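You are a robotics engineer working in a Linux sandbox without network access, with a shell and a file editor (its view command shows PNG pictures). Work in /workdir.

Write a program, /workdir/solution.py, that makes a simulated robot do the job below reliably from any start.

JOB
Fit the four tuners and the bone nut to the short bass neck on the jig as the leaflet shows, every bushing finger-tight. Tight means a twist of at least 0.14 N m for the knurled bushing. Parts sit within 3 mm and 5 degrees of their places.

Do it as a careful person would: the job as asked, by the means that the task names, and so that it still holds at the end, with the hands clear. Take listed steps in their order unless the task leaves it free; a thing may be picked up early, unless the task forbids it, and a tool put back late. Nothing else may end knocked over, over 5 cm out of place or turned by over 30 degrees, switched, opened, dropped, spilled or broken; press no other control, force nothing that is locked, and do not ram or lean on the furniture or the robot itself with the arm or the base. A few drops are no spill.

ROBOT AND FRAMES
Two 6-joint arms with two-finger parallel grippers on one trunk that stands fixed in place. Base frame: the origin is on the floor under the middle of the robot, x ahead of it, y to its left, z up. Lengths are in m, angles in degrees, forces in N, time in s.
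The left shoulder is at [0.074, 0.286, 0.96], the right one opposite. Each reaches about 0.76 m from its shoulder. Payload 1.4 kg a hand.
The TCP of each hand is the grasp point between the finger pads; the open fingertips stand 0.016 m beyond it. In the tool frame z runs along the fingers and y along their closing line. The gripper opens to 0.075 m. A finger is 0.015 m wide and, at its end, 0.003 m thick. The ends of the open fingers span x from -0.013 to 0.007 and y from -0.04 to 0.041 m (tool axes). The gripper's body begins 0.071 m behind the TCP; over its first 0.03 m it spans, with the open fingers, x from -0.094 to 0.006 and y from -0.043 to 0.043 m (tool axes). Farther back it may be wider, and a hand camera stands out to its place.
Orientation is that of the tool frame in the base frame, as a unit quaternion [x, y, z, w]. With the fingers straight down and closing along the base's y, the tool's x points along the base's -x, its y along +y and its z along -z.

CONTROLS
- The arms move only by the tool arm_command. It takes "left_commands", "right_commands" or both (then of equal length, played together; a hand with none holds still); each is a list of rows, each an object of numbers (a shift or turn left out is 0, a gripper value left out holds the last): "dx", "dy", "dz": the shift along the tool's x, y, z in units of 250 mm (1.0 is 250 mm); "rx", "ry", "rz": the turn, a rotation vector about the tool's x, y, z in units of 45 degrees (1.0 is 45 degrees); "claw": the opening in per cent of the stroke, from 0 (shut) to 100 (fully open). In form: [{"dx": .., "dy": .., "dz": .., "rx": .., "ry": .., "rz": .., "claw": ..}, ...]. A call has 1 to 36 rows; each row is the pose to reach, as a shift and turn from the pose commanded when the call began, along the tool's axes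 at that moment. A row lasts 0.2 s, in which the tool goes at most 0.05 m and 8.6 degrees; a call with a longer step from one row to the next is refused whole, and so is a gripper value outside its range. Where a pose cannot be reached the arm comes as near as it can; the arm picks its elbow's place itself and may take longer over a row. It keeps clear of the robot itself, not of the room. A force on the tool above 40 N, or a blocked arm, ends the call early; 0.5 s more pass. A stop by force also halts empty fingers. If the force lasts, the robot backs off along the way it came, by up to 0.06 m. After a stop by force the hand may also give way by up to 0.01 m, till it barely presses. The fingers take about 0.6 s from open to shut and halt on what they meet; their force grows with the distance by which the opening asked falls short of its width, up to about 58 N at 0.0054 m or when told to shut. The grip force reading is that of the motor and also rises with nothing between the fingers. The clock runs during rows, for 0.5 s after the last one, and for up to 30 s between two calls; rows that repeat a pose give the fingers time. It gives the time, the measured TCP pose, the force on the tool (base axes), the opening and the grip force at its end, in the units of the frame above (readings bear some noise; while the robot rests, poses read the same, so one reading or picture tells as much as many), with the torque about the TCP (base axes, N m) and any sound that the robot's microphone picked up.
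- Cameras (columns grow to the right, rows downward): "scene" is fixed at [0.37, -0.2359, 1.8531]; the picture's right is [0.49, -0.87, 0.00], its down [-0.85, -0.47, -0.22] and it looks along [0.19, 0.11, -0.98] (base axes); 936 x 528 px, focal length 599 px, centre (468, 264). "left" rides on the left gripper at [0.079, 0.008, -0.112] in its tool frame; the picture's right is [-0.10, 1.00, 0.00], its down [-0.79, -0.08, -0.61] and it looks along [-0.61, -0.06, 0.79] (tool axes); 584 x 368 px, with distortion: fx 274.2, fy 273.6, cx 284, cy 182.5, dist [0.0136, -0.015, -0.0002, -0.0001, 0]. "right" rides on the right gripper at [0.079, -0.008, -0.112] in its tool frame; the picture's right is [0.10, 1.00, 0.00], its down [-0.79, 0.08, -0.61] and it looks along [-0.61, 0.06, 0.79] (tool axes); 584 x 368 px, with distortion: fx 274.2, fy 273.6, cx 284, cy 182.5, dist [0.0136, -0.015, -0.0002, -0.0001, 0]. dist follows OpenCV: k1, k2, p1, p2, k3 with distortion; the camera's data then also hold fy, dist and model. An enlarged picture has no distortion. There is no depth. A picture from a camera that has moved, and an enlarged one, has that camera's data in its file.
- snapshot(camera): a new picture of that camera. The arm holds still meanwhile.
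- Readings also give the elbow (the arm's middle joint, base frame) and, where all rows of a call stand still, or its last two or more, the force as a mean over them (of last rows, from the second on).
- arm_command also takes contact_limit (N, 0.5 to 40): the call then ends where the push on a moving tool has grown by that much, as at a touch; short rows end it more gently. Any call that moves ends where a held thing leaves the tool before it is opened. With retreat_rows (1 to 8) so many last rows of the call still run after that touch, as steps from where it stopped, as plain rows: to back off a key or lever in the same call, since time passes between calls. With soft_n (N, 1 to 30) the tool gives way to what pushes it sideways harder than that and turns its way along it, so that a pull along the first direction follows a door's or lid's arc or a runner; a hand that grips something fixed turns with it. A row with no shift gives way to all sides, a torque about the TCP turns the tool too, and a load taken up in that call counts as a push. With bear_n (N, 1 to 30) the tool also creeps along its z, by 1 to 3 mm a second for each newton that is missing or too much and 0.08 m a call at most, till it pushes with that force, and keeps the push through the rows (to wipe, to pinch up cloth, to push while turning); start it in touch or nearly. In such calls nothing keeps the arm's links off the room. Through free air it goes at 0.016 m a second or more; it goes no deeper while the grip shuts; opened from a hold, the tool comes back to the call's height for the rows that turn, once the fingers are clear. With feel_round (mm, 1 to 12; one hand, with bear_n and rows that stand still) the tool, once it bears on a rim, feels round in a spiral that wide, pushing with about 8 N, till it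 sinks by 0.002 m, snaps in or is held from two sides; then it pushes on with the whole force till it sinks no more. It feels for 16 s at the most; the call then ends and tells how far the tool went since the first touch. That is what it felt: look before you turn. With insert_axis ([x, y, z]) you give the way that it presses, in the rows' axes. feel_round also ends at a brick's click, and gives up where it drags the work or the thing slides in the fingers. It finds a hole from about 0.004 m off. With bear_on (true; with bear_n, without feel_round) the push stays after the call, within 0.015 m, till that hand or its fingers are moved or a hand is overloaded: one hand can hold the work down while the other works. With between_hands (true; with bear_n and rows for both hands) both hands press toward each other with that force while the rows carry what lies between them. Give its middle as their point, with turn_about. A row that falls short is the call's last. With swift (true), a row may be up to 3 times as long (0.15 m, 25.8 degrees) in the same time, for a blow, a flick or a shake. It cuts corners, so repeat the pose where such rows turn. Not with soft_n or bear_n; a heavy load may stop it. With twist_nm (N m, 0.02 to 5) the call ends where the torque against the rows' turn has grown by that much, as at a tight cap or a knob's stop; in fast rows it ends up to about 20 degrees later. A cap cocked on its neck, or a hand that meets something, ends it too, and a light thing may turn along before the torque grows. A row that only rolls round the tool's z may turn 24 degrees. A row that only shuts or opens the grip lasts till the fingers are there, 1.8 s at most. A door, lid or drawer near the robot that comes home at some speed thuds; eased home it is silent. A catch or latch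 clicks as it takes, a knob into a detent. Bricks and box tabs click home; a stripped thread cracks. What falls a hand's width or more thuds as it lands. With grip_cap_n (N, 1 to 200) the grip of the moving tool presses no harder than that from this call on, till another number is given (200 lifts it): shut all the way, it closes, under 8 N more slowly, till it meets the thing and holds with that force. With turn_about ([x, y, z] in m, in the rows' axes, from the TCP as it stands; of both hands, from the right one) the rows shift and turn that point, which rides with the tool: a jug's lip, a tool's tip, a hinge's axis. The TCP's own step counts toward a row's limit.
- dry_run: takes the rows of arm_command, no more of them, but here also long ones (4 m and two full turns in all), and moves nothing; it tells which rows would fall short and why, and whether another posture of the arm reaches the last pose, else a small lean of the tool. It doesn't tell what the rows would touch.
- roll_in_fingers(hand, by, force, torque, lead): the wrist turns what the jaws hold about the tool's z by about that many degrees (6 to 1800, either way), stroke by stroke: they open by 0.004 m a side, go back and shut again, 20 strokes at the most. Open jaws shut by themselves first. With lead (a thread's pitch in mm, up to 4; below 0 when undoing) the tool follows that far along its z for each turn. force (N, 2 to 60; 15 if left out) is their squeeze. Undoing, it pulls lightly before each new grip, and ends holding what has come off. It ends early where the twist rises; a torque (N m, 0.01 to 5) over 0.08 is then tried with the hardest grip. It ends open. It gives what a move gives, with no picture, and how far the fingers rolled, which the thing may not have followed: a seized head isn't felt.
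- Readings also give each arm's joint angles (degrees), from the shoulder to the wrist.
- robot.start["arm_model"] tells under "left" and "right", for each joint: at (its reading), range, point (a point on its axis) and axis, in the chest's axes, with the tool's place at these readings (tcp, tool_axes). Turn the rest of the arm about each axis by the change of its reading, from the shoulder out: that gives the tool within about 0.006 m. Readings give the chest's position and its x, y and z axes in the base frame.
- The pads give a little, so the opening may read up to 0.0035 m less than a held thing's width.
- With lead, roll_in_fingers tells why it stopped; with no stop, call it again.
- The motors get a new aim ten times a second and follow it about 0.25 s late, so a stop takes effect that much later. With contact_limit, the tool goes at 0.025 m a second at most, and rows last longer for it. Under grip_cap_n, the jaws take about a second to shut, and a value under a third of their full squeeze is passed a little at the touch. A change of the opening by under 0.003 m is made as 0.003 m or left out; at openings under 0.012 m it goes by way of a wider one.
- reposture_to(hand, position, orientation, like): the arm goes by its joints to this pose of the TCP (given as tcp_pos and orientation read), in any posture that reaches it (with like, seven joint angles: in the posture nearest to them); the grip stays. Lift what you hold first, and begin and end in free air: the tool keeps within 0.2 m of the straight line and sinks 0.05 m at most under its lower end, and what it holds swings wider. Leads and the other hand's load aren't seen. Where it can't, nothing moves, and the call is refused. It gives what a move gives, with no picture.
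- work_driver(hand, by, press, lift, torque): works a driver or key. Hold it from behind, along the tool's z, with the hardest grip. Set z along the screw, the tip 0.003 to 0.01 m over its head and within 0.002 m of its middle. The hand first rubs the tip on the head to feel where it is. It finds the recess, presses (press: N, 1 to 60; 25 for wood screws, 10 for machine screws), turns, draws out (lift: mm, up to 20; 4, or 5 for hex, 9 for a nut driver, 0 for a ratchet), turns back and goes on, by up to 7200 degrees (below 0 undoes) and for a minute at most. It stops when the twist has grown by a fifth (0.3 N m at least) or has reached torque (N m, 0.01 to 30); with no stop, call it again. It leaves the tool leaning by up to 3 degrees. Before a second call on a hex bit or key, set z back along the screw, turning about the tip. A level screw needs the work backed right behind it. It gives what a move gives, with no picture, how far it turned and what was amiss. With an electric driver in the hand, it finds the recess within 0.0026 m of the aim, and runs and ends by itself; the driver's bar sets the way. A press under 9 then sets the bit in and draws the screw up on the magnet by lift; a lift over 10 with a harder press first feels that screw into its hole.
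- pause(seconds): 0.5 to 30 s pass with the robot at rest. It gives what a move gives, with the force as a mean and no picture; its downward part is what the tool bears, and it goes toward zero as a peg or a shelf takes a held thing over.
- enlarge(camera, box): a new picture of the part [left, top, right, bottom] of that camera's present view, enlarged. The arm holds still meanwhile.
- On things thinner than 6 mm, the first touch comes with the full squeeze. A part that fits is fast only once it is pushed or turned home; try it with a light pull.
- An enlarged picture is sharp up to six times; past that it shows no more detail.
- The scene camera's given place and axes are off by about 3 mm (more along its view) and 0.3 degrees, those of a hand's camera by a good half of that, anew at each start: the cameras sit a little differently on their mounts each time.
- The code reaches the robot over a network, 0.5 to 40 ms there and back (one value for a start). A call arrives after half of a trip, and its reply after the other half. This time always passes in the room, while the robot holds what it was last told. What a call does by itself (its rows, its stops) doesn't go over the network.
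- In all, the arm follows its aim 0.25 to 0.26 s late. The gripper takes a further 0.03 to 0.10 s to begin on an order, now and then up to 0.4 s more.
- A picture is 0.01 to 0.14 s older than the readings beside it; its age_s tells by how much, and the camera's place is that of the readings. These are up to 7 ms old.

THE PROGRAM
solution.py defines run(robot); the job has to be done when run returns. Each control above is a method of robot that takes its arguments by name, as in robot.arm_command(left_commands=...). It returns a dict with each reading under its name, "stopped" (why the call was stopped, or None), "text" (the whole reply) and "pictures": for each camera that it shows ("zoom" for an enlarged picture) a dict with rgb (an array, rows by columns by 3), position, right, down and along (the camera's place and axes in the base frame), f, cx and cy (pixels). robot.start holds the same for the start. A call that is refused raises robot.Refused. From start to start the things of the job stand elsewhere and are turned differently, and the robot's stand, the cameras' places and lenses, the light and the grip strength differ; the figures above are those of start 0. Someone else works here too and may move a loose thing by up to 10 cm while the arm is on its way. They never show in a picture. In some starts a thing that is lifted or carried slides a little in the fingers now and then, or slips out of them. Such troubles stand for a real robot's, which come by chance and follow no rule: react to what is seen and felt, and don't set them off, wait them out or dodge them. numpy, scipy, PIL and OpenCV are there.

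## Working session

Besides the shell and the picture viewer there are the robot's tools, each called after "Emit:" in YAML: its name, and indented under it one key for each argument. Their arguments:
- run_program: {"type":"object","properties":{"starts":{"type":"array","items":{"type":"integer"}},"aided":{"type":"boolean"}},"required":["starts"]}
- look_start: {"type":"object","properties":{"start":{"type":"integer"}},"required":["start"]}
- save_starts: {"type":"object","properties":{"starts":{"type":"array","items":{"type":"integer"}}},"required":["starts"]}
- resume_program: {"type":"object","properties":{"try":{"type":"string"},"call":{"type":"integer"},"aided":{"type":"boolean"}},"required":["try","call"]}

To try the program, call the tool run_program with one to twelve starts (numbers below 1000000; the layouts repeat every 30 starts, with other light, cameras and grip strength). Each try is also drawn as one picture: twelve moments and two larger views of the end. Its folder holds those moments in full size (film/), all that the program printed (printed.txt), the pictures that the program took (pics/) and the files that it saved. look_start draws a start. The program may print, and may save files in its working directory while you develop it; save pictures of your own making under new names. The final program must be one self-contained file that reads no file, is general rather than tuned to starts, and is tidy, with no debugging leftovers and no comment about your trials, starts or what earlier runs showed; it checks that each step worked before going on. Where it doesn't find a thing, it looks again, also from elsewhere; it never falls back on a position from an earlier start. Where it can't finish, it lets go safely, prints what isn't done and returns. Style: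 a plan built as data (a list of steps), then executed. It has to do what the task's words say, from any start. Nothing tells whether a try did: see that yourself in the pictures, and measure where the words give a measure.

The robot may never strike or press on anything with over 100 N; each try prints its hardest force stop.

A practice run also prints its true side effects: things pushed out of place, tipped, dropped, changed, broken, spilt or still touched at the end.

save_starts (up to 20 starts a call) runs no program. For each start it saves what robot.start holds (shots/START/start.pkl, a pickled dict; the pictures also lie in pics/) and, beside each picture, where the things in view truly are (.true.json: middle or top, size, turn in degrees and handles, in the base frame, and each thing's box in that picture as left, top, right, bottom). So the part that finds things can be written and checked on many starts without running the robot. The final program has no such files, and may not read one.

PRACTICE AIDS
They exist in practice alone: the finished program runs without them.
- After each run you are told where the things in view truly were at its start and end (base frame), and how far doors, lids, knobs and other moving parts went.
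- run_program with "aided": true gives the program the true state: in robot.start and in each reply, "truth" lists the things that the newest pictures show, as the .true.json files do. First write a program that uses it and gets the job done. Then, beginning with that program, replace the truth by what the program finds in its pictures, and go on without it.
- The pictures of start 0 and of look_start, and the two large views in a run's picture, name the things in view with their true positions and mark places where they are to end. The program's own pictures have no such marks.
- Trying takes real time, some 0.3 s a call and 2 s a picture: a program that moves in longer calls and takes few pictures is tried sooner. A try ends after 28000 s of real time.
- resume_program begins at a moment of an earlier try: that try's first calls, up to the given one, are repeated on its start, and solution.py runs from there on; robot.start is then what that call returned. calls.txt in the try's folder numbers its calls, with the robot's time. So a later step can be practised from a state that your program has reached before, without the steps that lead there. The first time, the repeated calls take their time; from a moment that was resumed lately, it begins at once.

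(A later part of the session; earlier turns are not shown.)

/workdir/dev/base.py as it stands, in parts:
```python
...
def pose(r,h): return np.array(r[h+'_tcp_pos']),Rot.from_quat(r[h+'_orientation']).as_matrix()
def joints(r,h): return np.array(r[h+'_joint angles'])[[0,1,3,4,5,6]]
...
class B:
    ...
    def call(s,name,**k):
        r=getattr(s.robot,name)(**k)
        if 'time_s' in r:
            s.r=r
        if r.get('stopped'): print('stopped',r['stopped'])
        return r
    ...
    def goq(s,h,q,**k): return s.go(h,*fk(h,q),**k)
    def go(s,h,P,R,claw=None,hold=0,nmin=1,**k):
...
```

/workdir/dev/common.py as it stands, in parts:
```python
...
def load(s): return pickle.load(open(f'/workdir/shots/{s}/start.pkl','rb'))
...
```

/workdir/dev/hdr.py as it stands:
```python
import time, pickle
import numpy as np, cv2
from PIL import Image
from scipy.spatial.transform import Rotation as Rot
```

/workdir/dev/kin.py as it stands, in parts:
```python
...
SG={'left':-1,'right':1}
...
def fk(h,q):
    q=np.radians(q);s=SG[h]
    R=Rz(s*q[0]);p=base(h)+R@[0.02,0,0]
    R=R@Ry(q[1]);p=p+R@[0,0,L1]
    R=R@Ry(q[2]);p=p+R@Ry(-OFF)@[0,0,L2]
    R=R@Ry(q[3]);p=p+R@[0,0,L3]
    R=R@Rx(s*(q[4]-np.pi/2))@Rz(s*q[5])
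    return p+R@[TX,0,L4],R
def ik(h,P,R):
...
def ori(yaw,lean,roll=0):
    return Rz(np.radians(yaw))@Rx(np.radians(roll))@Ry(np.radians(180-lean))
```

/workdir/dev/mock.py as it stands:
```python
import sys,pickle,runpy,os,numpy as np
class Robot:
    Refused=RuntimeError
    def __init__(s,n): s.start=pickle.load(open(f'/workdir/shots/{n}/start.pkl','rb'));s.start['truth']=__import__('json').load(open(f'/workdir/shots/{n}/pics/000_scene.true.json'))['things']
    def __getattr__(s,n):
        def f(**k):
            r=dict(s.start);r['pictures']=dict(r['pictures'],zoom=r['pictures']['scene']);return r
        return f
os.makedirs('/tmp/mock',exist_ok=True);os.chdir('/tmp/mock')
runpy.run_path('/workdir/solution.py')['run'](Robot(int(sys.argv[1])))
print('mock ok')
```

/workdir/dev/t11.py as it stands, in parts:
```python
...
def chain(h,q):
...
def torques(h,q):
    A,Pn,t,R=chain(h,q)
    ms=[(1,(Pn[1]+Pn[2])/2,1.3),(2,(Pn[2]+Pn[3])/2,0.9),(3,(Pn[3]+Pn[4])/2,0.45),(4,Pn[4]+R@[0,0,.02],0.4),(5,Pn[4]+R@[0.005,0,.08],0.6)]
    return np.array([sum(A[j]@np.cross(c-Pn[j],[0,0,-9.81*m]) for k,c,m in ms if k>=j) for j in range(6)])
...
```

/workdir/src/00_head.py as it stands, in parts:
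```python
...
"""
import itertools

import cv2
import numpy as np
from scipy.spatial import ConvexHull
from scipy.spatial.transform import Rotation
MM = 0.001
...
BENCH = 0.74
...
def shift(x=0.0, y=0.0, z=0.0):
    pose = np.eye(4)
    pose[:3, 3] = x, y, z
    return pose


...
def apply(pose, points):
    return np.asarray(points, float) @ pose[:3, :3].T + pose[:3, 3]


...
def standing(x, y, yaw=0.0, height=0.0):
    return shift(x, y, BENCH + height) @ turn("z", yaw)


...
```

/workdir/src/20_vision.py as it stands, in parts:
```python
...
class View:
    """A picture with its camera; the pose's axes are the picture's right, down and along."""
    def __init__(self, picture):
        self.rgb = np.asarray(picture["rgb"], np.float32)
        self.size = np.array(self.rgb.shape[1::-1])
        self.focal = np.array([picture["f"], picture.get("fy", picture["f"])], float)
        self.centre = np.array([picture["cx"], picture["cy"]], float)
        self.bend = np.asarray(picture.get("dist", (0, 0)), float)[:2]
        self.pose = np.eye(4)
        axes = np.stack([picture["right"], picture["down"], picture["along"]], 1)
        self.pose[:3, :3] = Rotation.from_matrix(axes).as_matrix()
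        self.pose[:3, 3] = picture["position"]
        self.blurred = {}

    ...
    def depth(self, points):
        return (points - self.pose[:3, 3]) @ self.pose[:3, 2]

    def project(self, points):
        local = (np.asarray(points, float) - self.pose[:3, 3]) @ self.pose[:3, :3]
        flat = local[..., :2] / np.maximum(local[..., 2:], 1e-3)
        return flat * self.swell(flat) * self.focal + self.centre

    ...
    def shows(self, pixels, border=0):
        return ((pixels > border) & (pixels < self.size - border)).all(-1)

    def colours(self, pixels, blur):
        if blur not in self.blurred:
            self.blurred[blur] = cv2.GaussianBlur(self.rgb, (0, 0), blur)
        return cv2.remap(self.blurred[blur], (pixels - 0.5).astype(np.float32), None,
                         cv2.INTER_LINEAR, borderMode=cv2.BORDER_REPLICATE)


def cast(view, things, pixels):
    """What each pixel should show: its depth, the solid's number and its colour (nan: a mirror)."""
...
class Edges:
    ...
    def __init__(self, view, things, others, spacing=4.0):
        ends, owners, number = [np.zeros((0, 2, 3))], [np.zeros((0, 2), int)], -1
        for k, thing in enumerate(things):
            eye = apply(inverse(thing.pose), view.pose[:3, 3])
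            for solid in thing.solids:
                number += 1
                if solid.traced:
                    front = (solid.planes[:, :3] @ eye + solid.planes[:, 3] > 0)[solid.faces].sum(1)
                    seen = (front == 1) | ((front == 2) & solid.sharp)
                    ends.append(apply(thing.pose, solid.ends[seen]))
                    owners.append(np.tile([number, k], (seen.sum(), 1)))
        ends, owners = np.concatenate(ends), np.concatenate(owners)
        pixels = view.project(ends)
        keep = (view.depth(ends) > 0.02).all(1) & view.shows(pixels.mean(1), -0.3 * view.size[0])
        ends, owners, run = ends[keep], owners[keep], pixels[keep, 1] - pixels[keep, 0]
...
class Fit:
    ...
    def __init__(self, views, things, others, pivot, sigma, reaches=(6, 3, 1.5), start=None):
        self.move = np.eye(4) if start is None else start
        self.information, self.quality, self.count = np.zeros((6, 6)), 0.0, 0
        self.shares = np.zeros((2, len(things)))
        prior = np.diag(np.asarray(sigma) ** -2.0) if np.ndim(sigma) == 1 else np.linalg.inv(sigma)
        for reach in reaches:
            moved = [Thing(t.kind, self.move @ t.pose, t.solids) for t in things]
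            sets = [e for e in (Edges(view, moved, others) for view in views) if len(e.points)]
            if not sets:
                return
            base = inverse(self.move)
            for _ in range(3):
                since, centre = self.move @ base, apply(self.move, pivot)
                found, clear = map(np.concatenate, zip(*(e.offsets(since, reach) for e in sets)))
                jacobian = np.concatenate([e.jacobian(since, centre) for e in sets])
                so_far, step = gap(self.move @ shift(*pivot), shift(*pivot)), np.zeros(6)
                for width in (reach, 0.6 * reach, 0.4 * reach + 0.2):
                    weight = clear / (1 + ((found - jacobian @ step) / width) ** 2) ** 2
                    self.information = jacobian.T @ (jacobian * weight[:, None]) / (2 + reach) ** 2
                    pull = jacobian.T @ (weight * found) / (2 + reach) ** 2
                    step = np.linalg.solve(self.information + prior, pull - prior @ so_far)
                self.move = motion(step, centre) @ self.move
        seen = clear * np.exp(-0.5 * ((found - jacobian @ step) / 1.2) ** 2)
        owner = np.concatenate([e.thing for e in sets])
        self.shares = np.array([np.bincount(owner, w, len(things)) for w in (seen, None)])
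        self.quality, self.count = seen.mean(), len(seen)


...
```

```bash
cd /workdir/dev && cat > t12.py <<'E'
from t11 import *
R=[]
for s in (9,14,3):
    LOG,QL=pickle.load(open(f'../runs/007_start{s}/log.pkl','rb'))
    prev={}
    for tag,h,qc,r in QL:
        q=np.array(r[h+'_joint angles'])[[0,1,3,4,5,6]]
        A,Pn,t,Rm=chain(h,q);J=np.vstack([np.cross(A,t-Pn).T,A.T])
        tau=J.T@np.r_[r[h+'_ft_force'],r[h+'_moment']]
        if h in prev: R.append((s,h,q,qc,tau,q-prev[h][0],torques(h,q),r['time_s']-prev[h][1]))
        prev[h]=(q,r['time_s'])
    if s==9: print({k:v for k,v in LOG[-1][2].items() if k!='rgb'})
lag=np.array([r[3]-r[2] for r in R]);tau=np.array([r[4] for r in R]);dq=np.array([r[5] for r in R]);g=np.array([r[6] for r in R]);S=np.array([r[0] for r in R]);H=np.array([r[1] for r in R])
for j in range(6):
    X=np.c_[tau[:,j],g[:,j],np.ones(len(R))];c=np.linalg.lstsq(X,lag[:,j],rcond=None)[0]
    print('j',j,'lag~tau,g,1',c,'kp %.1f'%(1/c[0]/DEG),'res %.2f'%(lag[:,j]-X@c).std())
for j in range(6):
  for s in (9,14,3):
   for h in ('left','right'):
    m=(np.abs(dq[:,j])>1.2)&(np.abs(dq[:,j])<6)&(np.abs(dq).max(1)<8)&(S==s)&(H==h)
    sg=np.sign(dq[m,j]);X=np.c_[sg,np.ones(m.sum())];c=np.linalg.lstsq(X,lag[m,j],rcond=None)[0]
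    print('%d%s %.2f %+.2f ±%.2f'%(s,h[0],*c,(lag[m,j]-X@c).std()),end=' | ')
  print()
E
python t12.py
```

```text
{'position': array([ 0.47, -0.17,  1.01]), 'right': array([-0.93,  0.33, -0.15]), 'down': array([0.11, 0.65, 0.75]), 'along': array([ 0.35,  0.68, -0.64]), 'f': 274.2, 'cx': 284.0, 'cy': 182.5, 'fy': 273.6, 'dist': array([ 0.01, -0.01, -0.  , -0.  ,  0.  ]), 'model': 'radial', 'age_s': 0.017}
j 0 lag~tau,g,1 [-0.1   0.    0.02] kp -553.6 res 0.25
j 1 lag~tau,g,1 [ 0.17  0.   -0.1 ] kp 339.3 res 1.17
j 2 lag~tau,g,1 [-0.95 -0.22  1.04] kp -60.3 res 0.51
j 3 lag~tau,g,1 [ 0.51  0.27 -0.21] kp 111.3 res 1.03
j 4 lag~tau,g,1 [-1.29 -1.07  0.02] kp -44.3 res 0.81
j 5 lag~tau,g,1 [-4.17 -5.72  0.01] kp -13.7 res 0.76
9l 0.22 +0.06 ±0.19 | 9r 0.15 +0.19 ±0.22 | 14l 0.13 +0.02 ±0.07 | 14r 0.19 +0.05 ±0.11 | 3l 0.12 -0.03 ±0.14 | 3r 0.29 +0.01 ±0.16 | 
9l 1.00 -0.10 ±0.35 | 9r 1.20 -0.10 ±0.35 | 14l 1.21 -0.09 ±0.23 | 14r 1.16 +0.02 ±0.25 | 3l 1.17 -0.09 ±0.29 | 3r 1.08 -0.18 ±0.40 | 
9l 0.66 -0.10 ±0.38 | 9r 0.69 -0.06 ±0.43 | 14l 0.64 -0.08 ±0.35 | 14r 0.56 -0.32 ±0.28 | 3l 0.77 -0.16 ±0.52 | 3r 0.62 -0.18 ±0.21 | 
9l 0.80 -0.04 ±0.30 | 9r 0.77 -0.06 ±0.44 | 14l 0.80 -0.09 ±0.28 | 14r 0.74 -0.17 ±0.33 | 3l 0.77 -0.03 ±0.33 | 3r 0.80 +0.07 ±0.25 | 
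9l 0.65 +0.01 ±0.19 | 9r 0.64 +0.04 ±0.11 | 14l 0.76 +0.01 ±0.15 | 14r 0.68 +0.11 ±0.15 | 3l 0.60 +0.06 ±0.15 | 3r 0.72 +0.08 ±0.16 | 
9l 0.60 +0.05 ±0.18 | 9r 0.54 +0.13 ±0.13 | 14l 0.55 +0.03 ±0.12 | 14r 0.67 +0.03 ±0.19 | 3l 0.53 -0.03 ±0.17 | 3r 0.62 -0.05 ±0.15 | 
```

```bash
cd /workdir && cp solution.py dev/collect_old.py && cat dev/hdr.py dev/kin.py dev/base.py > solution.py && cat >> solution.py <<'E'
def run(robot):
    b=B(robot);seed=int(abs(robot.start['pictures']['scene']['position'][0])*1e4);rng=np.random.default_rng(seed);h='left'
    x=[t for t in robot.start['truth'] if t['name']=='short bass neck'][0]['centre'][0]
    posts=[([0.36,0.3,0.90],ori(0,10)),([0.56,0.25,0.91],ori(-20,45))] if x<0.52 else [([0.64,0.3,0.90],ori(20,42)),([0.48,0.1,0.90],ori(-60,35))] if x<0.56 else [([0.70,0.15,0.91],ori(-10,58)),([0.66,0.2,0.90],ori(-40,55))]
    lag=np.array([.2,1.15,.6,.8,.65,.58]);out=[]
    for P,R in posts:
        b.go(h,P,R,hold=4);q0=ik(h,np.array(P),R)[0]
        for i in range(75):
            q=joints(b.r,h);qc0=ik(h,*b.cmd[h])[0]
            s=np.where(np.abs(q0-q)>1.5,np.sign(q0-q),rng.choice([-1,1],6))
            d=rng.choice([0,0,0,.2,.4,.6,.9,1.3,2,3],6)*np.array([.6,.8,1,1,1,1])
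            qc=q+s*(d+lag)*(d>0);n=int(rng.choice([1,1,3]))
            b.goq(h,qc,hold=3,nmin=n);q1=joints(b.r,h);r1=b.r
            q2=None
            if i%5==0: b.call('pause',seconds=1.0);q2=joints(b.r,h)
            out.append(dict(q=q,qc0=qc0,qc=qc,d=d*s,n=n,q1=q1,q2=q2,F=r1[h+'_ft_force'],M=r1[h+'_moment'],P=r1[h+'_tcp_pos']))
    pickle.dump(out,open('steps.pkl','wb'))
E
cd dev && python mock.py 3 && python mock.py 14 && python mock.py 9
```

```text
mock ok
mock ok
mock ok
```

Emit:
run_program:
  starts: [3,14,9]
  aided: true

```text
start 3: the program ran to its end; ended at 276 s after 182 calls; force stops 0; side effects: none; picture: runs/008_start3/film.png
truly, at the start (base frame, m): short bass neck middle [0.486, 0.145, 0.755], turned -89.0 degrees; bone nut middle [0.534, -0.233, 0.745], turned -115.0 degrees; bass tuner middle [0.45, 0.533, 0.766], turned -88.0 degrees; washer middle [0.396, 0.119, 0.756], turned -91.0 degrees; bass tuner middle [0.379, 0.414, 0.766], turned -98.0 degrees; washer middle [0.395, 0.071, 0.756], turned -91.0 degrees; bass tuner middle [0.357, 0.351, 0.766], turned -81.0 degrees; washer middle [0.395, 0.023, 0.756], turned -91.0 degrees; bass tuner middle [0.38, 0.229, 0.766], turned -90.0 degrees; washer middle [0.394, -0.025, 0.756], turned -91.0 degrees; knurled bushing middle [0.327, -0.041, 0.744], turned 102.0 degrees; knurled bushing middle [0.354, -0.174, 0.744], turned -150.0 degrees; knurled bushing middle [0.416, -0.195, 0.744], turned -103.0 degrees; knurled bushing middle [0.541, -0.297, 0.744], turned -40.0 degrees; valve middle [0.468, -0.445, 0.793], turned -90.0 degrees; valve holder middle [0.468, -0.445, 0.751], turned -90.0 degrees
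truly, at the end (base frame, m): short bass neck middle [0.486, 0.145, 0.755], turned -89.0 degrees; bone nut middle [0.534, -0.233, 0.745], turned -115.0 degrees; bass tuner middle [0.45, 0.533, 0.766], turned -88.0 degrees; washer middle [0.396, 0.119, 0.756], turned -91.0 degrees; bass tuner middle [0.379, 0.414, 0.766], turned -98.0 degrees; washer middle [0.395, 0.071, 0.756], turned -91.0 degrees; bass tuner middle [0.357, 0.351, 0.766], turned -81.0 degrees; washer middle [0.395, 0.023, 0.756], turned -91.0 degrees; bass tuner middle [0.38, 0.229, 0.766], turned -90.0 degrees; washer middle [0.394, -0.025, 0.756], turned -91.0 degrees; knurled bushing middle [0.327, -0.041, 0.744], turned 102.0 degrees; knurled bushing middle [0.354, -0.174, 0.744], turned -150.0 degrees; knurled bushing middle [0.416, -0.195, 0.744], turned -103.0 degrees; knurled bushing middle [0.541, -0.297, 0.744], turned -40.0 degrees; valve middle [0.468, -0.445, 0.793], turned -90.0 degrees; valve holder middle [0.468, -0.445, 0.751], turned -90.0 degrees

start 14: the program ran to its end; ended at 274 s after 182 calls; force stops 0; side effects: none; picture: runs/008_start14/film.png
truly, at the start (base frame, m): short bass neck middle [0.548, 0.134, 0.755], turned -89.0 degrees; bone nut middle [0.371, -0.074, 0.745], turned 118.0 degrees; bass tuner middle [0.424, 0.435, 0.766], turned -54.0 degrees; washer middle [0.429, 0.102, 0.756], turned -88.0 degrees; bass tuner middle [0.44, 0.353, 0.766], turned -111.0 degrees; washer middle [0.431, 0.054, 0.756], turned -88.0 degrees; bass tuner middle [0.415, 0.295, 0.766], turned -94.0 degrees; washer middle [0.432, 0.006, 0.756], turned -88.0 degrees; bass tuner middle [0.407, 0.186, 0.766], turned 140.0 degrees; washer middle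 [0.434, -0.041, 0.756], turned -88.0 degrees; knurled bushing middle [0.523, -0.315, 0.744], turned 120.0 degrees; knurled bushing middle [0.38, -0.321, 0.744], turned -125.0 degrees; knurled bushing middle [0.424, -0.227, 0.744], turned 64.0 degrees; knurled bushing middle [0.481, -0.163, 0.744], turned 74.0 degrees; washer rest middle [0.433, 0.003, 0.747], turned -88.0 degrees
truly, at the end (base frame, m): short bass neck middle [0.548, 0.134, 0.755], turned -89.0 degrees; bone nut middle [0.371, -0.074, 0.745], turned 118.0 degrees; bass tuner middle [0.424, 0.435, 0.766], turned -54.0 degrees; washer middle [0.429, 0.102, 0.756], turned -88.0 degrees; bass tuner middle [0.44, 0.353, 0.766], turned -111.0 degrees; washer middle [0.431, 0.054, 0.756], turned -88.0 degrees; bass tuner middle [0.415, 0.295, 0.766], turned -94.0 degrees; washer middle [0.432, 0.006, 0.756], turned -88.0 degrees; bass tuner middle [0.407, 0.186, 0.766], turned 140.0 degrees; washer middle [0.434, -0.041, 0.756], turned -88.0 degrees; knurled bushing middle [0.523, -0.315, 0.744], turned 120.0 degrees; knurled bushing middle [0.38, -0.321, 0.744], turned -125.0 degrees; knurled bushing middle [0.424, -0.227, 0.744], turned 64.0 degrees; knurled bushing middle [0.481, -0.163, 0.744], turned 74.0 degrees; washer rest middle [0.433, 0.003, 0.747], turned -88.0 degrees; tuner leaflet middle [0.848, 0.166, 0.873], turned -90.0 degrees

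start 9: the program ran to its end; ended at 274 s after 182 calls; force stops 0; side effects: none; picture: runs/008_start9/film.png
truly, at the start (base frame, m): short bass neck middle [0.588, 0.002, 0.755], turned -90.0 degrees; bone nut middle [0.524, -0.106, 0.745], turned -13.0 degrees; bass tuner middle [0.48, 0.217, 0.766], turned 96.0 degrees; washer middle [0.483, -0.01, 0.756], turned -90.0 degrees; bass tuner middle [0.488, 0.343, 0.766], turned 116.0 degrees; washer middle [0.483, -0.058, 0.756], turned -90.0 degrees; bass tuner middle [0.489, 0.16, 0.766], turned -76.0 degrees; washer middle [0.483, -0.106, 0.756], turned -90.0 degrees; bass tuner middle [0.49, 0.054, 0.766], turned -105.0 degrees; washer middle [0.483, -0.154, 0.756], turned -90.0 degrees; knurled bushing middle [0.538, -0.474, 0.744], turned 174.0 degrees; knurled bushing middle [0.564, -0.333, 0.744], turned 167.0 degrees; knurled bushing middle [0.429, -0.234, 0.744], turned -103.0 degrees; knurled bushing middle [0.517, -0.333, 0.744], turned -31.0 degrees; washer rest middle [0.483, -0.11, 0.747], turned -90.0 degrees; valve middle [0.568, -0.595, 0.793], turned -90.0 degrees
truly, at the end (base frame, m): short bass neck middle [0.588, 0.002, 0.755], turned -90.0 degrees; bone nut middle [0.524, -0.106, 0.745], turned -13.0 degrees; bass tuner middle [0.48, 0.217, 0.766], turned 96.0 degrees; washer middle [0.483, -0.01, 0.756], turned -90.0 degrees; bass tuner middle [0.488, 0.343, 0.766], turned 116.0 degrees; washer middle [0.483, -0.058, 0.756], turned -90.0 degrees; bass tuner middle [0.489, 0.16, 0.766], turned -76.0 degrees; washer middle [0.483, -0.106, 0.756], turned -90.0 degrees; bass tuner middle [0.49, 0.054, 0.766], turned -105.0 degrees; washer middle [0.483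, -0.154, 0.756], turned -90.0 degrees; knurled bushing middle [0.538, -0.474, 0.744], turned 174.0 degrees; knurled bushing middle [0.564, -0.333, 0.744], turned 167.0 degrees; knurled bushing middle [0.429, -0.234, 0.744], turned -103.0 degrees; knurled bushing middle [0.517, -0.333, 0.744], turned -31.0 degrees; tuner leaflet middle [0.929, 0.025, 0.873], turned -88.0 degrees; washer rest middle [0.483, -0.11, 0.747], turned -90.0 degrees
```

```bash
cd /workdir/dev && cat > t13.py <<'E'
from t11 import *
D=[o for s in(3,14,9) for o in pickle.load(open(f'../runs/008_start{s}/steps.pkl','rb'))]
A=lambda k:np.array([o[k] for o in D])
q,qc,d,q1,n=A('q'),A('qc'),A('d'),A('q1'),A('n');g=np.array([torques('left',x) for x in q]);post=np.arange(len(D))//75
print('creep',np.array([o['q2']-o['q1'] for o in D if o['q2'] is not None]).std(0))
for p in range(6): print('posture',p,q[post==p].mean(0),g[post==p].mean(0))
for j in range(6):
    print('joint',j,'idle moves: rms %.2f max %.2f'%((q1-q)[d[:,j]==0,j].std(),np.abs(q1-q)[d[:,j]==0,j].max()))
    for a in np.unique(np.abs(d[:,j]))[1:]:
        m=np.isclose(np.abs(d[:,j]),a);s=np.sign(d[:,j]);mv=np.abs(q1-q)[:,j]>0.15
        l=((qc-q1)[:,j]*s)
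        print('  step %.2f moved %3d%%'%(a,100*mv[m].mean()),' + %.2f±%.2f'%(l[m&mv&(s>0)].mean(),l[m&mv&(s>0)].std()),' - %.2f±%.2f'%(l[m&mv&(s<0)].mean(),l[m&mv&(s<0)].std()),' n1 %.2f n3 %.2f'%(l[m&mv&(n==1)].mean(),l[m&mv&(n==3)].mean()))
    m=np.abs(d[:,j])>.5
    print('  by posture +',np.array([l[m&mv&(s>0)&(post==p)].mean() for p in range(6)]),' -',np.array([l[m&mv&(s<0)&(post==p)].mean() for p in range(6)]))
E
python t13.py 2>/dev/null
```

```text
creep [0.03 0.03 0.03 0.03 0.03 0.03]
posture 0 [ -0.15   9.65 113.13  48.18  90.57  -0.58] [ 0.    5.94  4.64  0.2  -0.01  0.  ]
posture 1 [  2.41  25.36  98.88  12.05  78.82 -12.84] [0.   8.69 5.36 0.96 0.07 0.  ]
posture 2 [  2.83  47.14  65.69  29.33 104.96  17.87] [ 0.   11.18  5.49  0.85 -0.11  0.  ]
posture 3 [ 21.37  27.53  93.27  32.07  69.69 -34.92] [0.   8.7  5.11 0.62 0.16 0.  ]
posture 4 [13.55 52.97 63.43  8.08 93.15  1.85] [ 0.   11.95  5.75  1.17 -0.02  0.  ]
posture 5 [  3.27  48.66  68.98  14.92  59.88 -23.45] [ 0.   11.38  5.55  0.99  0.18 -0.  ]
joint 0 idle moves: rms 0.09 max 0.30
  step 0.12 moved  60%  + 0.09±0.06  - 0.10±0.04  n1 0.09 n3 0.11
  step 0.24 moved  61%  + 0.19±0.05  - 0.20±0.06  n1 0.18 n3 0.21
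  step 0.36 moved  90%  + 0.22±0.07  - 0.27±0.08  n1 0.26 n3 0.22
  step 0.54 moved 100%  + 0.28±0.07  - 0.31±0.12  n1 0.30 n3 0.30
  step 0.78 moved 100%  + 0.19±0.11  - 0.29±0.16  n1 0.24 n3 0.27
  step 1.20 moved 100%  + 0.15±0.13  - 0.27±0.14  n1 0.21 n3 0.25
  step 1.80 moved 100%  + 0.17±0.12  - 0.17±0.18  n1 0.12 n3 0.26
  by posture + [0.25 0.19 0.15 0.13 0.24 0.18]  - [0.32 0.28 0.25 0.29 0.22 0.21]
joint 1 idle moves: rms 0.06 max 0.10
  step 0.16 moved  28%  + 1.03±0.13  - 1.01±0.07  n1 1.01 n3 1.05
  step 0.32 moved  51%  + 1.08±0.28  - 1.11±0.17  n1 1.08 n3 1.11
  step 0.48 moved  64%  + 1.13±0.20  - 1.29±0.15  n1 1.17 n3 1.25
  step 0.72 moved  66%  + 1.17±0.35  - 1.47±0.20  n1 1.34 n3 1.38
  step 1.04 moved  95%  + 1.08±0.29  - 1.42±0.42  n1 1.25 n3 1.33
  step 1.60 moved 100%  + 1.10±0.27  - 1.63±0.33  n1 1.41 n3 1.40
  step 2.40 moved 100%  + 1.08±0.27  - 1.33±0.46  n1 1.25 n3 1.14
  by posture + [0.79 1.09 1.25 1.15 1.3  1.15]  - [0.91 1.34 1.78 1.28 1.68 1.75]
joint 2 idle moves: rms 0.12 max 1.20
  step 0.20 moved  43%  + 0.38±0.21  - 0.42±0.21  n1 0.39 n3 0.42
  step 0.40 moved  54%  + 0.49±0.32  - 0.50±0.23  n1 0.44 n3 0.63
  step 0.60 moved  80%  + 0.70±0.19  - 0.74±0.31  n1 0.76 n3 0.67
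  step 0.90 moved  95%  + 0.69±0.36  - 0.79±0.48  n1 0.72 n3 0.81
  step 1.30 moved  98%  + 0.71±0.43  - 0.84±0.27  n1 0.78 n3 0.75
  step 2.00 moved 100%  + 0.62±0.47  - 0.91±0.50  n1 0.78 n3 0.87
  step 3.00 moved 100%  + 0.58±0.44  - 0.80±0.55  n1 0.67 n3 0.68
  by posture + [0.57 0.55 0.62 0.51 0.57 0.92]  - [0.87 0.96 0.63 0.83 0.83 0.73]
joint 3 idle moves: rms 0.09 max 0.50
  step 0.20 moved  75%  + 0.57±0.20  - 0.65±0.15  n1 0.63 n3 0.52
  step 0.40 moved  75%  + 0.63±0.21  - 0.67±0.18  n1 0.67 n3 0.60
  step 0.60 moved  95%  + 0.62±0.24  - 0.73±0.21  n1 0.68 n3 0.64
  step 0.90 moved 100%  + 0.79±0.26  - 0.82±0.36  n1 0.80 n3 0.81
  step 1.30 moved 100%  + 0.76±0.34  - 0.88±0.34  n1 0.91 n3 0.70
  step 2.00 moved 100%  + 0.78±0.36  - 0.92±0.47  n1 0.93 n3 0.71
  step 3.00 moved 100%  + 0.75±0.21  - 1.01±0.40  n1 0.89 n3 0.92
  by posture + [0.51 0.8  0.67 0.66 0.98 0.79]  - [0.47 0.81 0.9  0.84 1.05 1.08]
joint 4 idle moves: rms 0.07 max 0.20
  step 0.20 moved  70%  + 0.53±0.10  - 0.49±0.13  n1 0.53 n3 0.49
  step 0.40 moved  98%  + 0.58±0.20  - 0.55±0.14  n1 0.57 n3 0.56
  step 0.60 moved 100%  + 0.60±0.16  - 0.59±0.15  n1 0.59 n3 0.62
  step 0.90 moved 100%  + 0.60±0.17  - 0.65±0.19  n1 0.71 n3 0.51
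  step 1.30 moved 100%  + 0.63±0.13  - 0.57±0.18  n1 0.62 n3 0.57
  step 2.00 moved 100%  + 0.66±0.19  - 0.63±0.14  n1 0.65 n3 0.64
  step 3.00 moved 100%  + 0.61±0.19  - 0.70±0.24  n1 0.65 n3 0.65
  by posture + [0.55 0.49 0.74 0.63 0.63 0.68]  - [0.47 0.62 0.56 0.82 0.49 0.69]
joint 5 idle moves: rms 0.05 max 0.10
  step 0.20 moved  90%  + 0.46±0.13  - 0.43±0.11  n1 0.45 n3 0.43
  step 0.40 moved 100%  + 0.51±0.15  - 0.45±0.15  n1 0.48 n3 0.47
  step 0.60 moved 100%  + 0.48±0.14  - 0.51±0.14  n1 0.47 n3 0.57
  step 0.90 moved 100%  + 0.52±0.13  - 0.47±0.12  n1 0.49 n3 0.50
  step 1.30 moved 100%  + 0.51±0.13  - 0.49±0.10  n1 0.49 n3 0.50
  step 2.00 moved 100%  + 0.59±0.14  - 0.45±0.18  n1 0.52 n3 0.49
  step 3.00 moved 100%  + 0.55±0.15  - 0.54±0.14  n1 0.53 n3 0.57
  by posture + [0.54 0.5  0.5  0.47 0.6  0.54]  - [0.47 0.54 0.46 0.45 0.49 0.53]
```

```bash
cd /workdir/dev && cat > t14.py <<'E'
from t11 import *
D=[o for s in(3,14,9) for o in pickle.load(open(f'../runs/008_start{s}/steps.pkl','rb'))]
A=lambda k:np.array([o[k] for o in D])
q,qc,d,q1,n,qc0=A('q'),A('qc'),A('d'),A('q1'),A('n'),A('qc0');g=np.array([torques('left',x) for x in q]);post=np.arange(len(D))//75
for j in range(6):
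    s=np.sign(d[:,j]);mv=np.abs(q1-q)[:,j]>0.15;l=(qc-q1)[:,j]*s;m=mv&(np.abs(d[:,j])>.3)
    oth=[k for k in range(6) if k!=j]
    X=np.c_[np.ones(len(D)),s,np.abs(g[:,j]),s*g[:,j],np.minimum(np.abs(d[:,j]),1.2),np.abs(d[:,j]),n==3,(qc0-q)[:,j]*s,d[:,oth]*s[:,None],np.abs(d[:,oth])][m]
    c=np.linalg.solve(X.T@X+1e-3*np.eye(X.shape[1]),X.T@l[m]);r=l[m]-X@c
    print('j',j,'raw %.2f res %.2f'%(l[m].std(),r.std()),c)
    fs=np.arange(0.05,4,0.002);pw=np.array([np.abs((r*np.exp(2j*np.pi*f*q1[m,j])).mean()) for f in fs]);pw2=np.array([np.abs((r*s[m]*np.exp(2j*np.pi*f*q1[m,j])).mean()) for f in fs])
    print('   period %.2f amp %.2f ; signed %.2f amp %.2f'%(1/fs[pw.argmax()],2*pw.max(),1/fs[pw2.argmax()],2*pw2.max()),'hist',np.histogram(r,np.arange(-.9,1,.15))[0])
    if j in(1,2,3):
        al=m&(np.abs(d[:,[k for k in(1,2,3) if k!=j]]).max(1)<.3);print('   alone',al.sum(),'%.2f'%r[al[m]].std(),'%.2f'%l[al].std())
E
python t14.py
```

```text
j 0 raw 0.14 res 0.12 [ 0.29 -0.03  0.    0.    0.03 -0.09  0.05  0.09 -0.    0.   -0.    0.01 -0.01  0.    0.   -0.01 -0.    0.  ]
   period 0.60 amp 0.05 ; signed 0.34 amp 0.04 hist [ 0  0  1  3 12 86 84 22  1  0  0  0]
j 1 raw 0.37 res 0.22 [ 0.28  0.13  0.11 -0.03  0.1  -0.09  0.11  0.04  0.04 -0.03 -0.   -0.    0.01  0.01  0.02 -0.02 -0.04 -0.  ]
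   period 0.39 amp 0.07 ; signed 0.41 amp 0.07 hist [ 0  0  6 10 41 51 52 46 10  2  0  1]
   alone 29 0.22 0.35
j 2 raw 0.43 res 0.38 [ 0.59 -0.68 -0.03  0.11  0.28 -0.05  0.04  0.11 -0.03 -0.11  0.01  0.01 -0.02 -0.04  0.1   0.03 -0.02 -0.  ]
   period 0.83 amp 0.14 ; signed 0.51 amp 0.15 hist [ 2  5 15 18 32 41 38 30 20 14  8  2]
   alone 31 0.44 0.43
j 3 raw 0.34 res 0.29 [ 0.27 -0.03  0.4  -0.05  0.19  0.02 -0.07  0.    0.01  0.   -0.01 -0.02  0.01  0.04  0.03 -0.04 -0.01  0.02]
   period 1.79 amp 0.09 ; signed 0.30 amp 0.09 hist [ 1  5  8 25 44 54 62 33 22  9  1  2]
   alone 42 0.27 0.34
j 4 raw 0.18 res 0.15 [ 0.48  0.03  1.12 -0.63  0.03  0.02 -0.03  0.02 -0.02 -0.01 -0.   -0.01 -0.   -0.   -0.03  0.    0.   -0.  ]
   period 0.58 amp 0.04 ; signed 0.25 amp 0.05 hist [  0   0   1   3  35  83 100  34   5   0   0   0]
j 5 raw 0.15 res 0.14 [ 0.48  0.02 -0.38 -2.1   0.01  0.02  0.02  0.   -0.   -0.01  0.01 -0.    0.01 -0.01  0.01  0.   -0.   -0.02]
   period 0.28 amp 0.05 ; signed 0.27 amp 0.05 hist [  0   0   0   5  31 102  73  43   3   0   0   0]
```

```bash
cd /workdir
cat > src/10_shapes.py <<'E'
# ---------------------------------------------------------------- shapes (in mm)

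WALL, WOOD, CHERRY, CORK = (150, 135, 105), (175, 143, 97), (170, 110, 60), (160, 110, 62)
MAPLE, ROSEWOOD, WALNUT = (232, 182, 88), (62, 50, 50), (95, 62, 48)
BLACK, SLATE, SHADOW = (28, 28, 28), (55, 58, 60), (55, 35, 18)
BONE, STEEL, BRASS, MIRROR = (240, 235, 212), (185, 178, 162), (215, 160, 35), None


class Solid:
    """A convex piece of a thing: its face planes, its edges, points on its skin and its colour.

    traced tells which edges are looked for in pictures: "all", "upper" or "none".
    """

    def __init__(self, corners, colour, traced="all"):
        corners = np.asarray(corners, float) * MM
        hull = ConvexHull(corners)
        self.planes, face = np.unique(np.round(hull.equations, 7), axis=0, return_inverse=True)
        self.corners, self.colour = corners[hull.vertices], colour
        self.triangles = corners[hull.simplices]
        ends, faces = [], []
        for i, simplex in enumerate(hull.simplices):
            for k, j in enumerate(hull.neighbors[i]):
                underneath = min(self.planes[face[i], 2], self.planes[face[j], 2]) < -0.9
                wanted = traced == "all" or (traced == "upper" and not underneath)
                if i < j and face[i] != face[j] and wanted:
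                    a, b = corners[np.delete(simplex, k)]
                    cuts = np.linspace(a, b, int(np.linalg.norm(b - a) / 0.02) + 2)
                    ends += zip(cuts, cuts[1:])
                    faces += [(face[i], face[j])] * (len(cuts) - 1)
        self.ends, self.faces = np.reshape(ends, (-1, 2, 3)), np.array(faces, int).reshape(-1, 2)
        normals = self.planes[self.faces, :3]
        self.sharp = (normals[:, 0] * normals[:, 1]).sum(1) < 0.5

    @functools.lru_cache(None)
    def skin(self, spacing):
        points = [self.corners]
        for triangle in self.triangles:
            tip = np.linalg.norm(np.roll(triangle, 1, 0) - np.roll(triangle, -1, 0), axis=1).argmin()
            a, b, c = np.roll(triangle, -tip, 0)
            length = max(np.linalg.norm(b - a), np.linalg.norm(c - a))
            for share in np.linspace(0, 1, int(length / spacing) + 2)[1:]:
                count = int(share * np.linalg.norm(c - b) / spacing) + 2
                points.append(np.linspace(a + share * (b - a), a + share * (c - a), count))
        points = np.concatenate(points)
        return points[np.unique(np.round(points / (0.7 * spacing)), axis=0, return_index=True)[1]]


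def prism(outline, low, high, colour, traced="all"):
    return Solid([(x, y, z) for x, y in outline for z in (low, high)], colour, traced)


def box(xs, ys, zs, colour, traced="all"):
    return Solid(list(itertools.product(xs, ys, zs)), colour, traced)


def lathe(profile, colour, x=0.0, y=0.0, sides=24, traced="all"):
    """A round piece with an upright axis, from (diameter, height) pairs."""
    angles = np.arange(sides) * 2 * np.pi / sides
    return Solid([(x + d / 2 * np.cos(a), y + d / 2 * np.sin(a), z)
                  for d, z in profile for a in angles], colour, traced)


def spot(diameter, z, colour, x=0.0, y=0.0, sides=24):
    return lathe([(diameter, z), (diameter, z + 0.06)], colour, x, y, sides)


PITCH = 45.0
BOARD, RIM, CORK_TOP = 18.0, 25.0, 23.0
CASE, THREAD_TOP, POST_TOP = 13.0, 38.0, 52.0
HEAD_BACK, HEAD_FACE, SLOT_FLOOR, FRETBOARD = 8.0, 22.0, 24.0, 29.0
NECK_AXIS, SLOT, NECK_END = -12.0, -180.0, -554.5
RIDGE, WASHER_THICK, BUSHING_HIGH, NUT_HIGH = 15.0, 2.0, 9.0, 10.5


def half_width(y):
    return 19.0 + 9.0 * (y - SLOT) / (NECK_END - SLOT)


def jig_shape():
    """The origin is on the bench under the first pocket; the pockets follow along -y."""
    solids = [box((-52.2, 62.6), (40.0, -569.2), (0, BOARD), CHERRY),
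              box((-47.0, 23.0), (-490.0, -549.5), (BOARD, CORK_TOP), CORK)]
    for x, y in itertools.product((-40.7, 50.6), (28.1, -560.3)):
        solids.append(lathe([(7.4, BOARD), (4.4, BOARD + 1.5)], STEEL, x, y, 12))
    for y in -PITCH * np.arange(4):
        high = (BOARD, RIM)
        solids.append(box((-19.5, -16.0), (y - 17.4, y + 17.4), high, SLATE))
        for side in (-1, 1):
            solids.append(box((-19.5, 19.5), (y + side * 13.5, y + side * 17.4), high, SLATE))
            solids.append(box((16.0, 19.5), (y + side * 5.5, y + side * 17.4), high, SLATE))
    return solids


def neck_shape():
    """The origin is under the first hole, level with the back of the heel."""
    def strip(start, end):
        return [(NECK_AXIS + side * half_width(y), y) for y in (start, end) for side in (-1, 1)]

    head = [(17.8, 23.8), (13.8, 27.8), (-15.9, 27.8), (-46.0, -9.9), (-52.0, -124.8),
            (-31.0, -172.0), (7.0, -172.0), (17.8, -150.0)]
    back = [(NECK_AXIS + half_width(y) * np.cos(a), y, SLOT_FLOOR - 22 * np.sin(a))
            for y in (-172.0, -470.0) for a in np.linspace(0, np.pi, 9)]
    solids = [prism(head, HEAD_BACK, HEAD_FACE, MAPLE, "upper"),
              prism(strip(SLOT - 3, NECK_END), SLOT_FLOOR, FRETBOARD, ROSEWOOD),
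              prism(strip(SLOT + 3, SLOT + 8), SLOT_FLOOR, FRETBOARD, ROSEWOOD),
              Solid(back, MAPLE, "none"),
              prism(strip(-470.0, NECK_END), 0, SLOT_FLOOR, MAPLE, "none")]
    solids += [spot(13.0, HEAD_FACE, SHADOW, 0, -PITCH * i) for i in range(4)]
    frets = SLOT - 583.2 * (1 - 0.5 ** (np.arange(18) / 12))
    solids += [prism(strip(y + 0.7, y - 0.7), FRETBOARD, FRETBOARD + 0.5, BONE) for y in frets[1:]]
    solids += [spot(5.5, FRETBOARD, BONE, NECK_AXIS, frets[i - 1:i + 1].mean(), 12)
               for i in (3, 5, 7, 9, 12, 15, 17)]
    return solids


def tuner_shape():
    """The origin is under the post; the key points along x."""
    key = [(x, side * y) for x, y in ((30.6, 5.9), (44.3, 14.7), (55.0, 9.8)) for side in (-1, 1)]
    rounding = [(0, 2, 1), (2, 0, 1), (1, 2, 0), (2, 1, 0), (0, 2, CASE - 2.4), (2, 0, CASE - 2.4),
                (0.6, 2, CASE - 1), (2, 0.6, CASE - 1), (2, 2, CASE - 0.5)]
    case = [(sx * (15.2 - a), sy * (12.8 - b), z)
            for sx in (-1, 1) for sy in (-1, 1) for a, b, z in rounding]
    return [Solid(case, STEEL), box((-13.4, 13.4), (-11, 11), (CASE - 0.5, CASE - 0.4), (225, 222, 212)),
            prism(key, 8.2, 11.7, STEEL, "upper"), box((15, 31), (-2.2, 2.2), (7.8, 12), STEEL, "none"),
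            lathe([(11.8, CASE - 0.5), (11.8, THREAD_TOP - 1.5), (9, THREAD_TOP)], MIRROR),
            lathe([(9, THREAD_TOP), (9, POST_TOP - 2.5), (6.2, POST_TOP)], MIRROR),
            spot(6.2, POST_TOP, STEEL, sides=16)]


def rest_shape():
    """The origin is on the bench under the first washer; the others follow along -y."""
    return [box((-21.8, 21.8), (24.5, -224.5), (0, 6), WALNUT),
            box((-2.5, 2.5), (20, -164), (6, RIDGE), WALNUT, "none")]


def ring_shape(outer, inner, high, colour, hollow):
    return [lathe([(outer, 0), (outer, high)], colour, sides=32), spot(inner, high, hollow)]


def finger_shape(side):
    """In tool axes, with the pad at y = 0; from its end back to the slide."""
    sections = [[(x, side * y, z) for x in (back, 6.0) for y in (0, thick)]
                for back, thick, z in ((-5.9, 2.9, 14.3), (-26.2, 7.5, -12.3), (-50.0, 26.1, -58.2))]
    return [Solid(sections[0] + sections[1], BLACK), Solid(sections[1] + sections[2], BLACK)]


SHAPES = {
    "jig": jig_shape(),
    "neck": neck_shape(),
    "tuner": tuner_shape(),
    "rest": rest_shape(),
    "washer": ring_shape(24, 12.7, WASHER_THICK, BLACK, WALNUT),
    "bushing": ring_shape(20.3, 13.6, BUSHING_HIGH, BRASS, (90, 62, 20)),
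    "nut": [box((-19, 19), (-2.4, 2.4), (0, NUT_HIGH), BONE)],
    "bench": [box((-500, 700), (-1500, 1500), (-30, 0), WOOD, "none")],
    "finger+": finger_shape(1),
    "finger-": finger_shape(-1),
    "palm": [box((-94, 6), (-48, 48), (-101, -58), BLACK, "none"),
             box((-76, -12), (-32, 32), (-200, -101), BLACK, "none")],
    "camera": [box((64, 94), (-23, 23), (-130, -102), BLACK, "none"),
               box((-12, 70), (-6, 6), (-135, -112), BLACK, "none")],
}


class Thing:
    """A shape at a pose."""

    def __init__(self, kind, pose):
        self.kind, self.pose, self.solids = kind, pose, SHAPES[kind]

    @property
    def place(self):
        return self.pose[:3, 3]

    def moved(self, move):
        return Thing(self.kind, move @ self.pose)

    def skin(self, spacing=0.004):
        return apply(self.pose, np.concatenate([solid.skin(spacing) for solid in self.solids]))


GROUND = Thing("bench", standing(0.6, 0))


def hand_parts(pose, width):
    return [Thing("finger+", pose @ shift(y=width / 2)), Thing("finger-", pose @ shift(y=-width / 2)),
            Thing("palm", pose)]


E
python - <<'E'
p='/workdir/src/00_head.py';s=open(p).read()
s=s.replace("import itertools\n","import functools\nimport itertools\n").replace("import ConvexHull","import ConvexHull, cKDTree")
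open(p,'w').write(s)
p='/workdir/src/20_vision.py';s=open(p).read()
s=s.replace('self.rgb = np.asarray(picture["rgb"], np.float32)','self.rgb = np.ascontiguousarray(picture["rgb"], np.uint8)')
s=s.replace("cv2.INTER_LINEAR, borderMode=cv2.BORDER_REPLICATE)","cv2.INTER_LINEAR, borderMode=cv2.BORDER_REPLICATE).astype(np.float32)")
s=s.replace("if solid.traced:","if len(solid.ends):")
s=s.replace("[Thing(t.kind, self.move @ t.pose, t.solids) for t in things]","[thing.moved(self.move) for thing in things]")
s=s.rstrip()+'''


def from_above(view, corner, size, step, height):
    """The picture as a map of the level at that height; rows run along x and columns along y."""
    x, y = np.meshgrid(*(corner[i] + step * np.arange(size[i]) for i in (0, 1)), indexing="ij")
    points = np.stack([x, y, np.full_like(x, height)], -1)
    pixels = view.project(points)
    return view.colours(pixels, 0.7), view.shows(pixels, 2) & (view.depth(points) > 0.02)


def slopes(picture, hue):
    """Which way a map grows in that hue, with strong edges all counting alike."""
    grey = cv2.GaussianBlur(picture @ np.float32(hue), (0, 0), 1.0)
    slope = np.stack(np.gradient(grey), -1)
    return slope / (np.linalg.norm(slope, axis=2, keepdims=True) + 4)


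def likely_poses(view, kind, level, top, hue, yaws, region, count, step=0.0015):
    """The poses at which a kind of thing, standing at that level, best matches the picture."""
    corners = np.concatenate([solid.corners for solid in SHAPES[kind]])
    radius = int(min(np.linalg.norm(corners[:, :2], axis=1).max(), 0.2) / step) + 3
    corner = np.array(region[0]) - radius * step
    size = (np.subtract(region[1], region[0]) / step).astype(int) + 2 * radius + 1
    picture, shown = from_above(view, corner, size, step, BENCH + (level + top) * MM)
    field = slopes(picture, hue) * shown[..., None]
    eye = View({"rgb": np.zeros((2 * radius + 1,) * 2 + (3,)), "f": 5 / step, "cx": radius, "cy": radius,
                "position": (0.6, 0, BENCH + 5 + top * MM), "right": (0, 1, 0), "down": (1, 0, 0),
                "along": (0, 0, -1)})
    pixels = np.stack(np.meshgrid(*[np.arange(2 * radius + 1.0)] * 2), -1).reshape(-1, 2)
    drawn = cast(eye, [Thing(kind, standing(0.6, 0)), GROUND], pixels)[2]
    drawn = np.where(np.isnan(drawn), STEEL, drawn).reshape(eye.rgb.shape).astype(np.float32)
    best, best_yaw = np.full(size - 2 * radius, -1.0), np.zeros(size - 2 * radius)
    for yaw in yaws:
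        turned = cv2.warpAffine(drawn, cv2.getRotationMatrix2D((radius, radius), float(yaw), 1),
                                drawn.shape[:2], borderValue=WOOD)
        pattern = slopes(turned, hue)
        score = cv2.matchTemplate(field, pattern, cv2.TM_CCORR) / (pattern ** 2).sum()
        best_yaw[score > best], best = yaw, np.maximum(score, best)
    peaks = np.argwhere(best >= cv2.dilate(best, np.ones((9, 9))))
    peaks = peaks[np.argsort(-best[tuple(peaks.T)])[:count]]
    return [(standing(*(region[0] + step * peak), best_yaw[tuple(peak)], level * MM), best[tuple(peak)])
            for peak in peaks]


'''
open(p,'w').write(s)
E
cat > dev/build.py <<'E'
import glob,sys
s=''.join(open(f).read().rstrip('\n')+'\n\n\n' for f in sorted(glob.glob('/workdir/src/*.py')))
for extra in sys.argv[1:]: s+=open(extra).read()+'\n\n'
open('/workdir/solution.py','w').write(s.rstrip('\n')+'\n')
compile(s,'solution.py','exec');print('built',s.count('\n'),'lines')
E
cat dev/hdr.py dev/kin.py dev/base.py > solution.py && cat >> solution.py <<'E'
def run(robot):
    for h in SG:
        P,R=fk(h,[-80,-20,115,70,90,0])
        r=robot.reposture_to(hand=h,position=list(map(float,P)),orientation=list(map(float,Rot.from_matrix(R).as_quat())),like=[-80,-20,0,115,70,90,0])
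        print(r['time_s'],r[h+'_joint angles'],r['stopped'])
    T=[robot.enlarge(camera='scene',box=[312*j,176*i,312*(j+1),176*(i+1)])['pictures']['zoom'] for i in range(3) for j in range(3)]
    pickle.dump(T,open('tiles.pkl','wb'))
E
cd dev; python mock.py 3; python -c "
from lib import *
for k in SHAPES:
    if k!='bench':
        t=time.time();print(k,len(Thing(k,np.eye(4)).skin()),'%.2f'%(time.time()-t),end='; ')"
```

```text
0.0 [24.7, 4.7, 0.0, 93.8, 81.6, 90.2, 24.2] None
0.0 [-23.8, 6.3, 0.0, 103.3, 71.4, 90.6, -23.2] None
mock ok
jig 13476 0.06; neck 10768 0.12; tuner 748 0.03; rest 2372 0.01; washer 156 0.01; bushing 209 0.01; nut 126 0.00; finger+ 851 0.00; finger- 851 0.00; palm 5880 0.01; camera 1146 0.01; 
```

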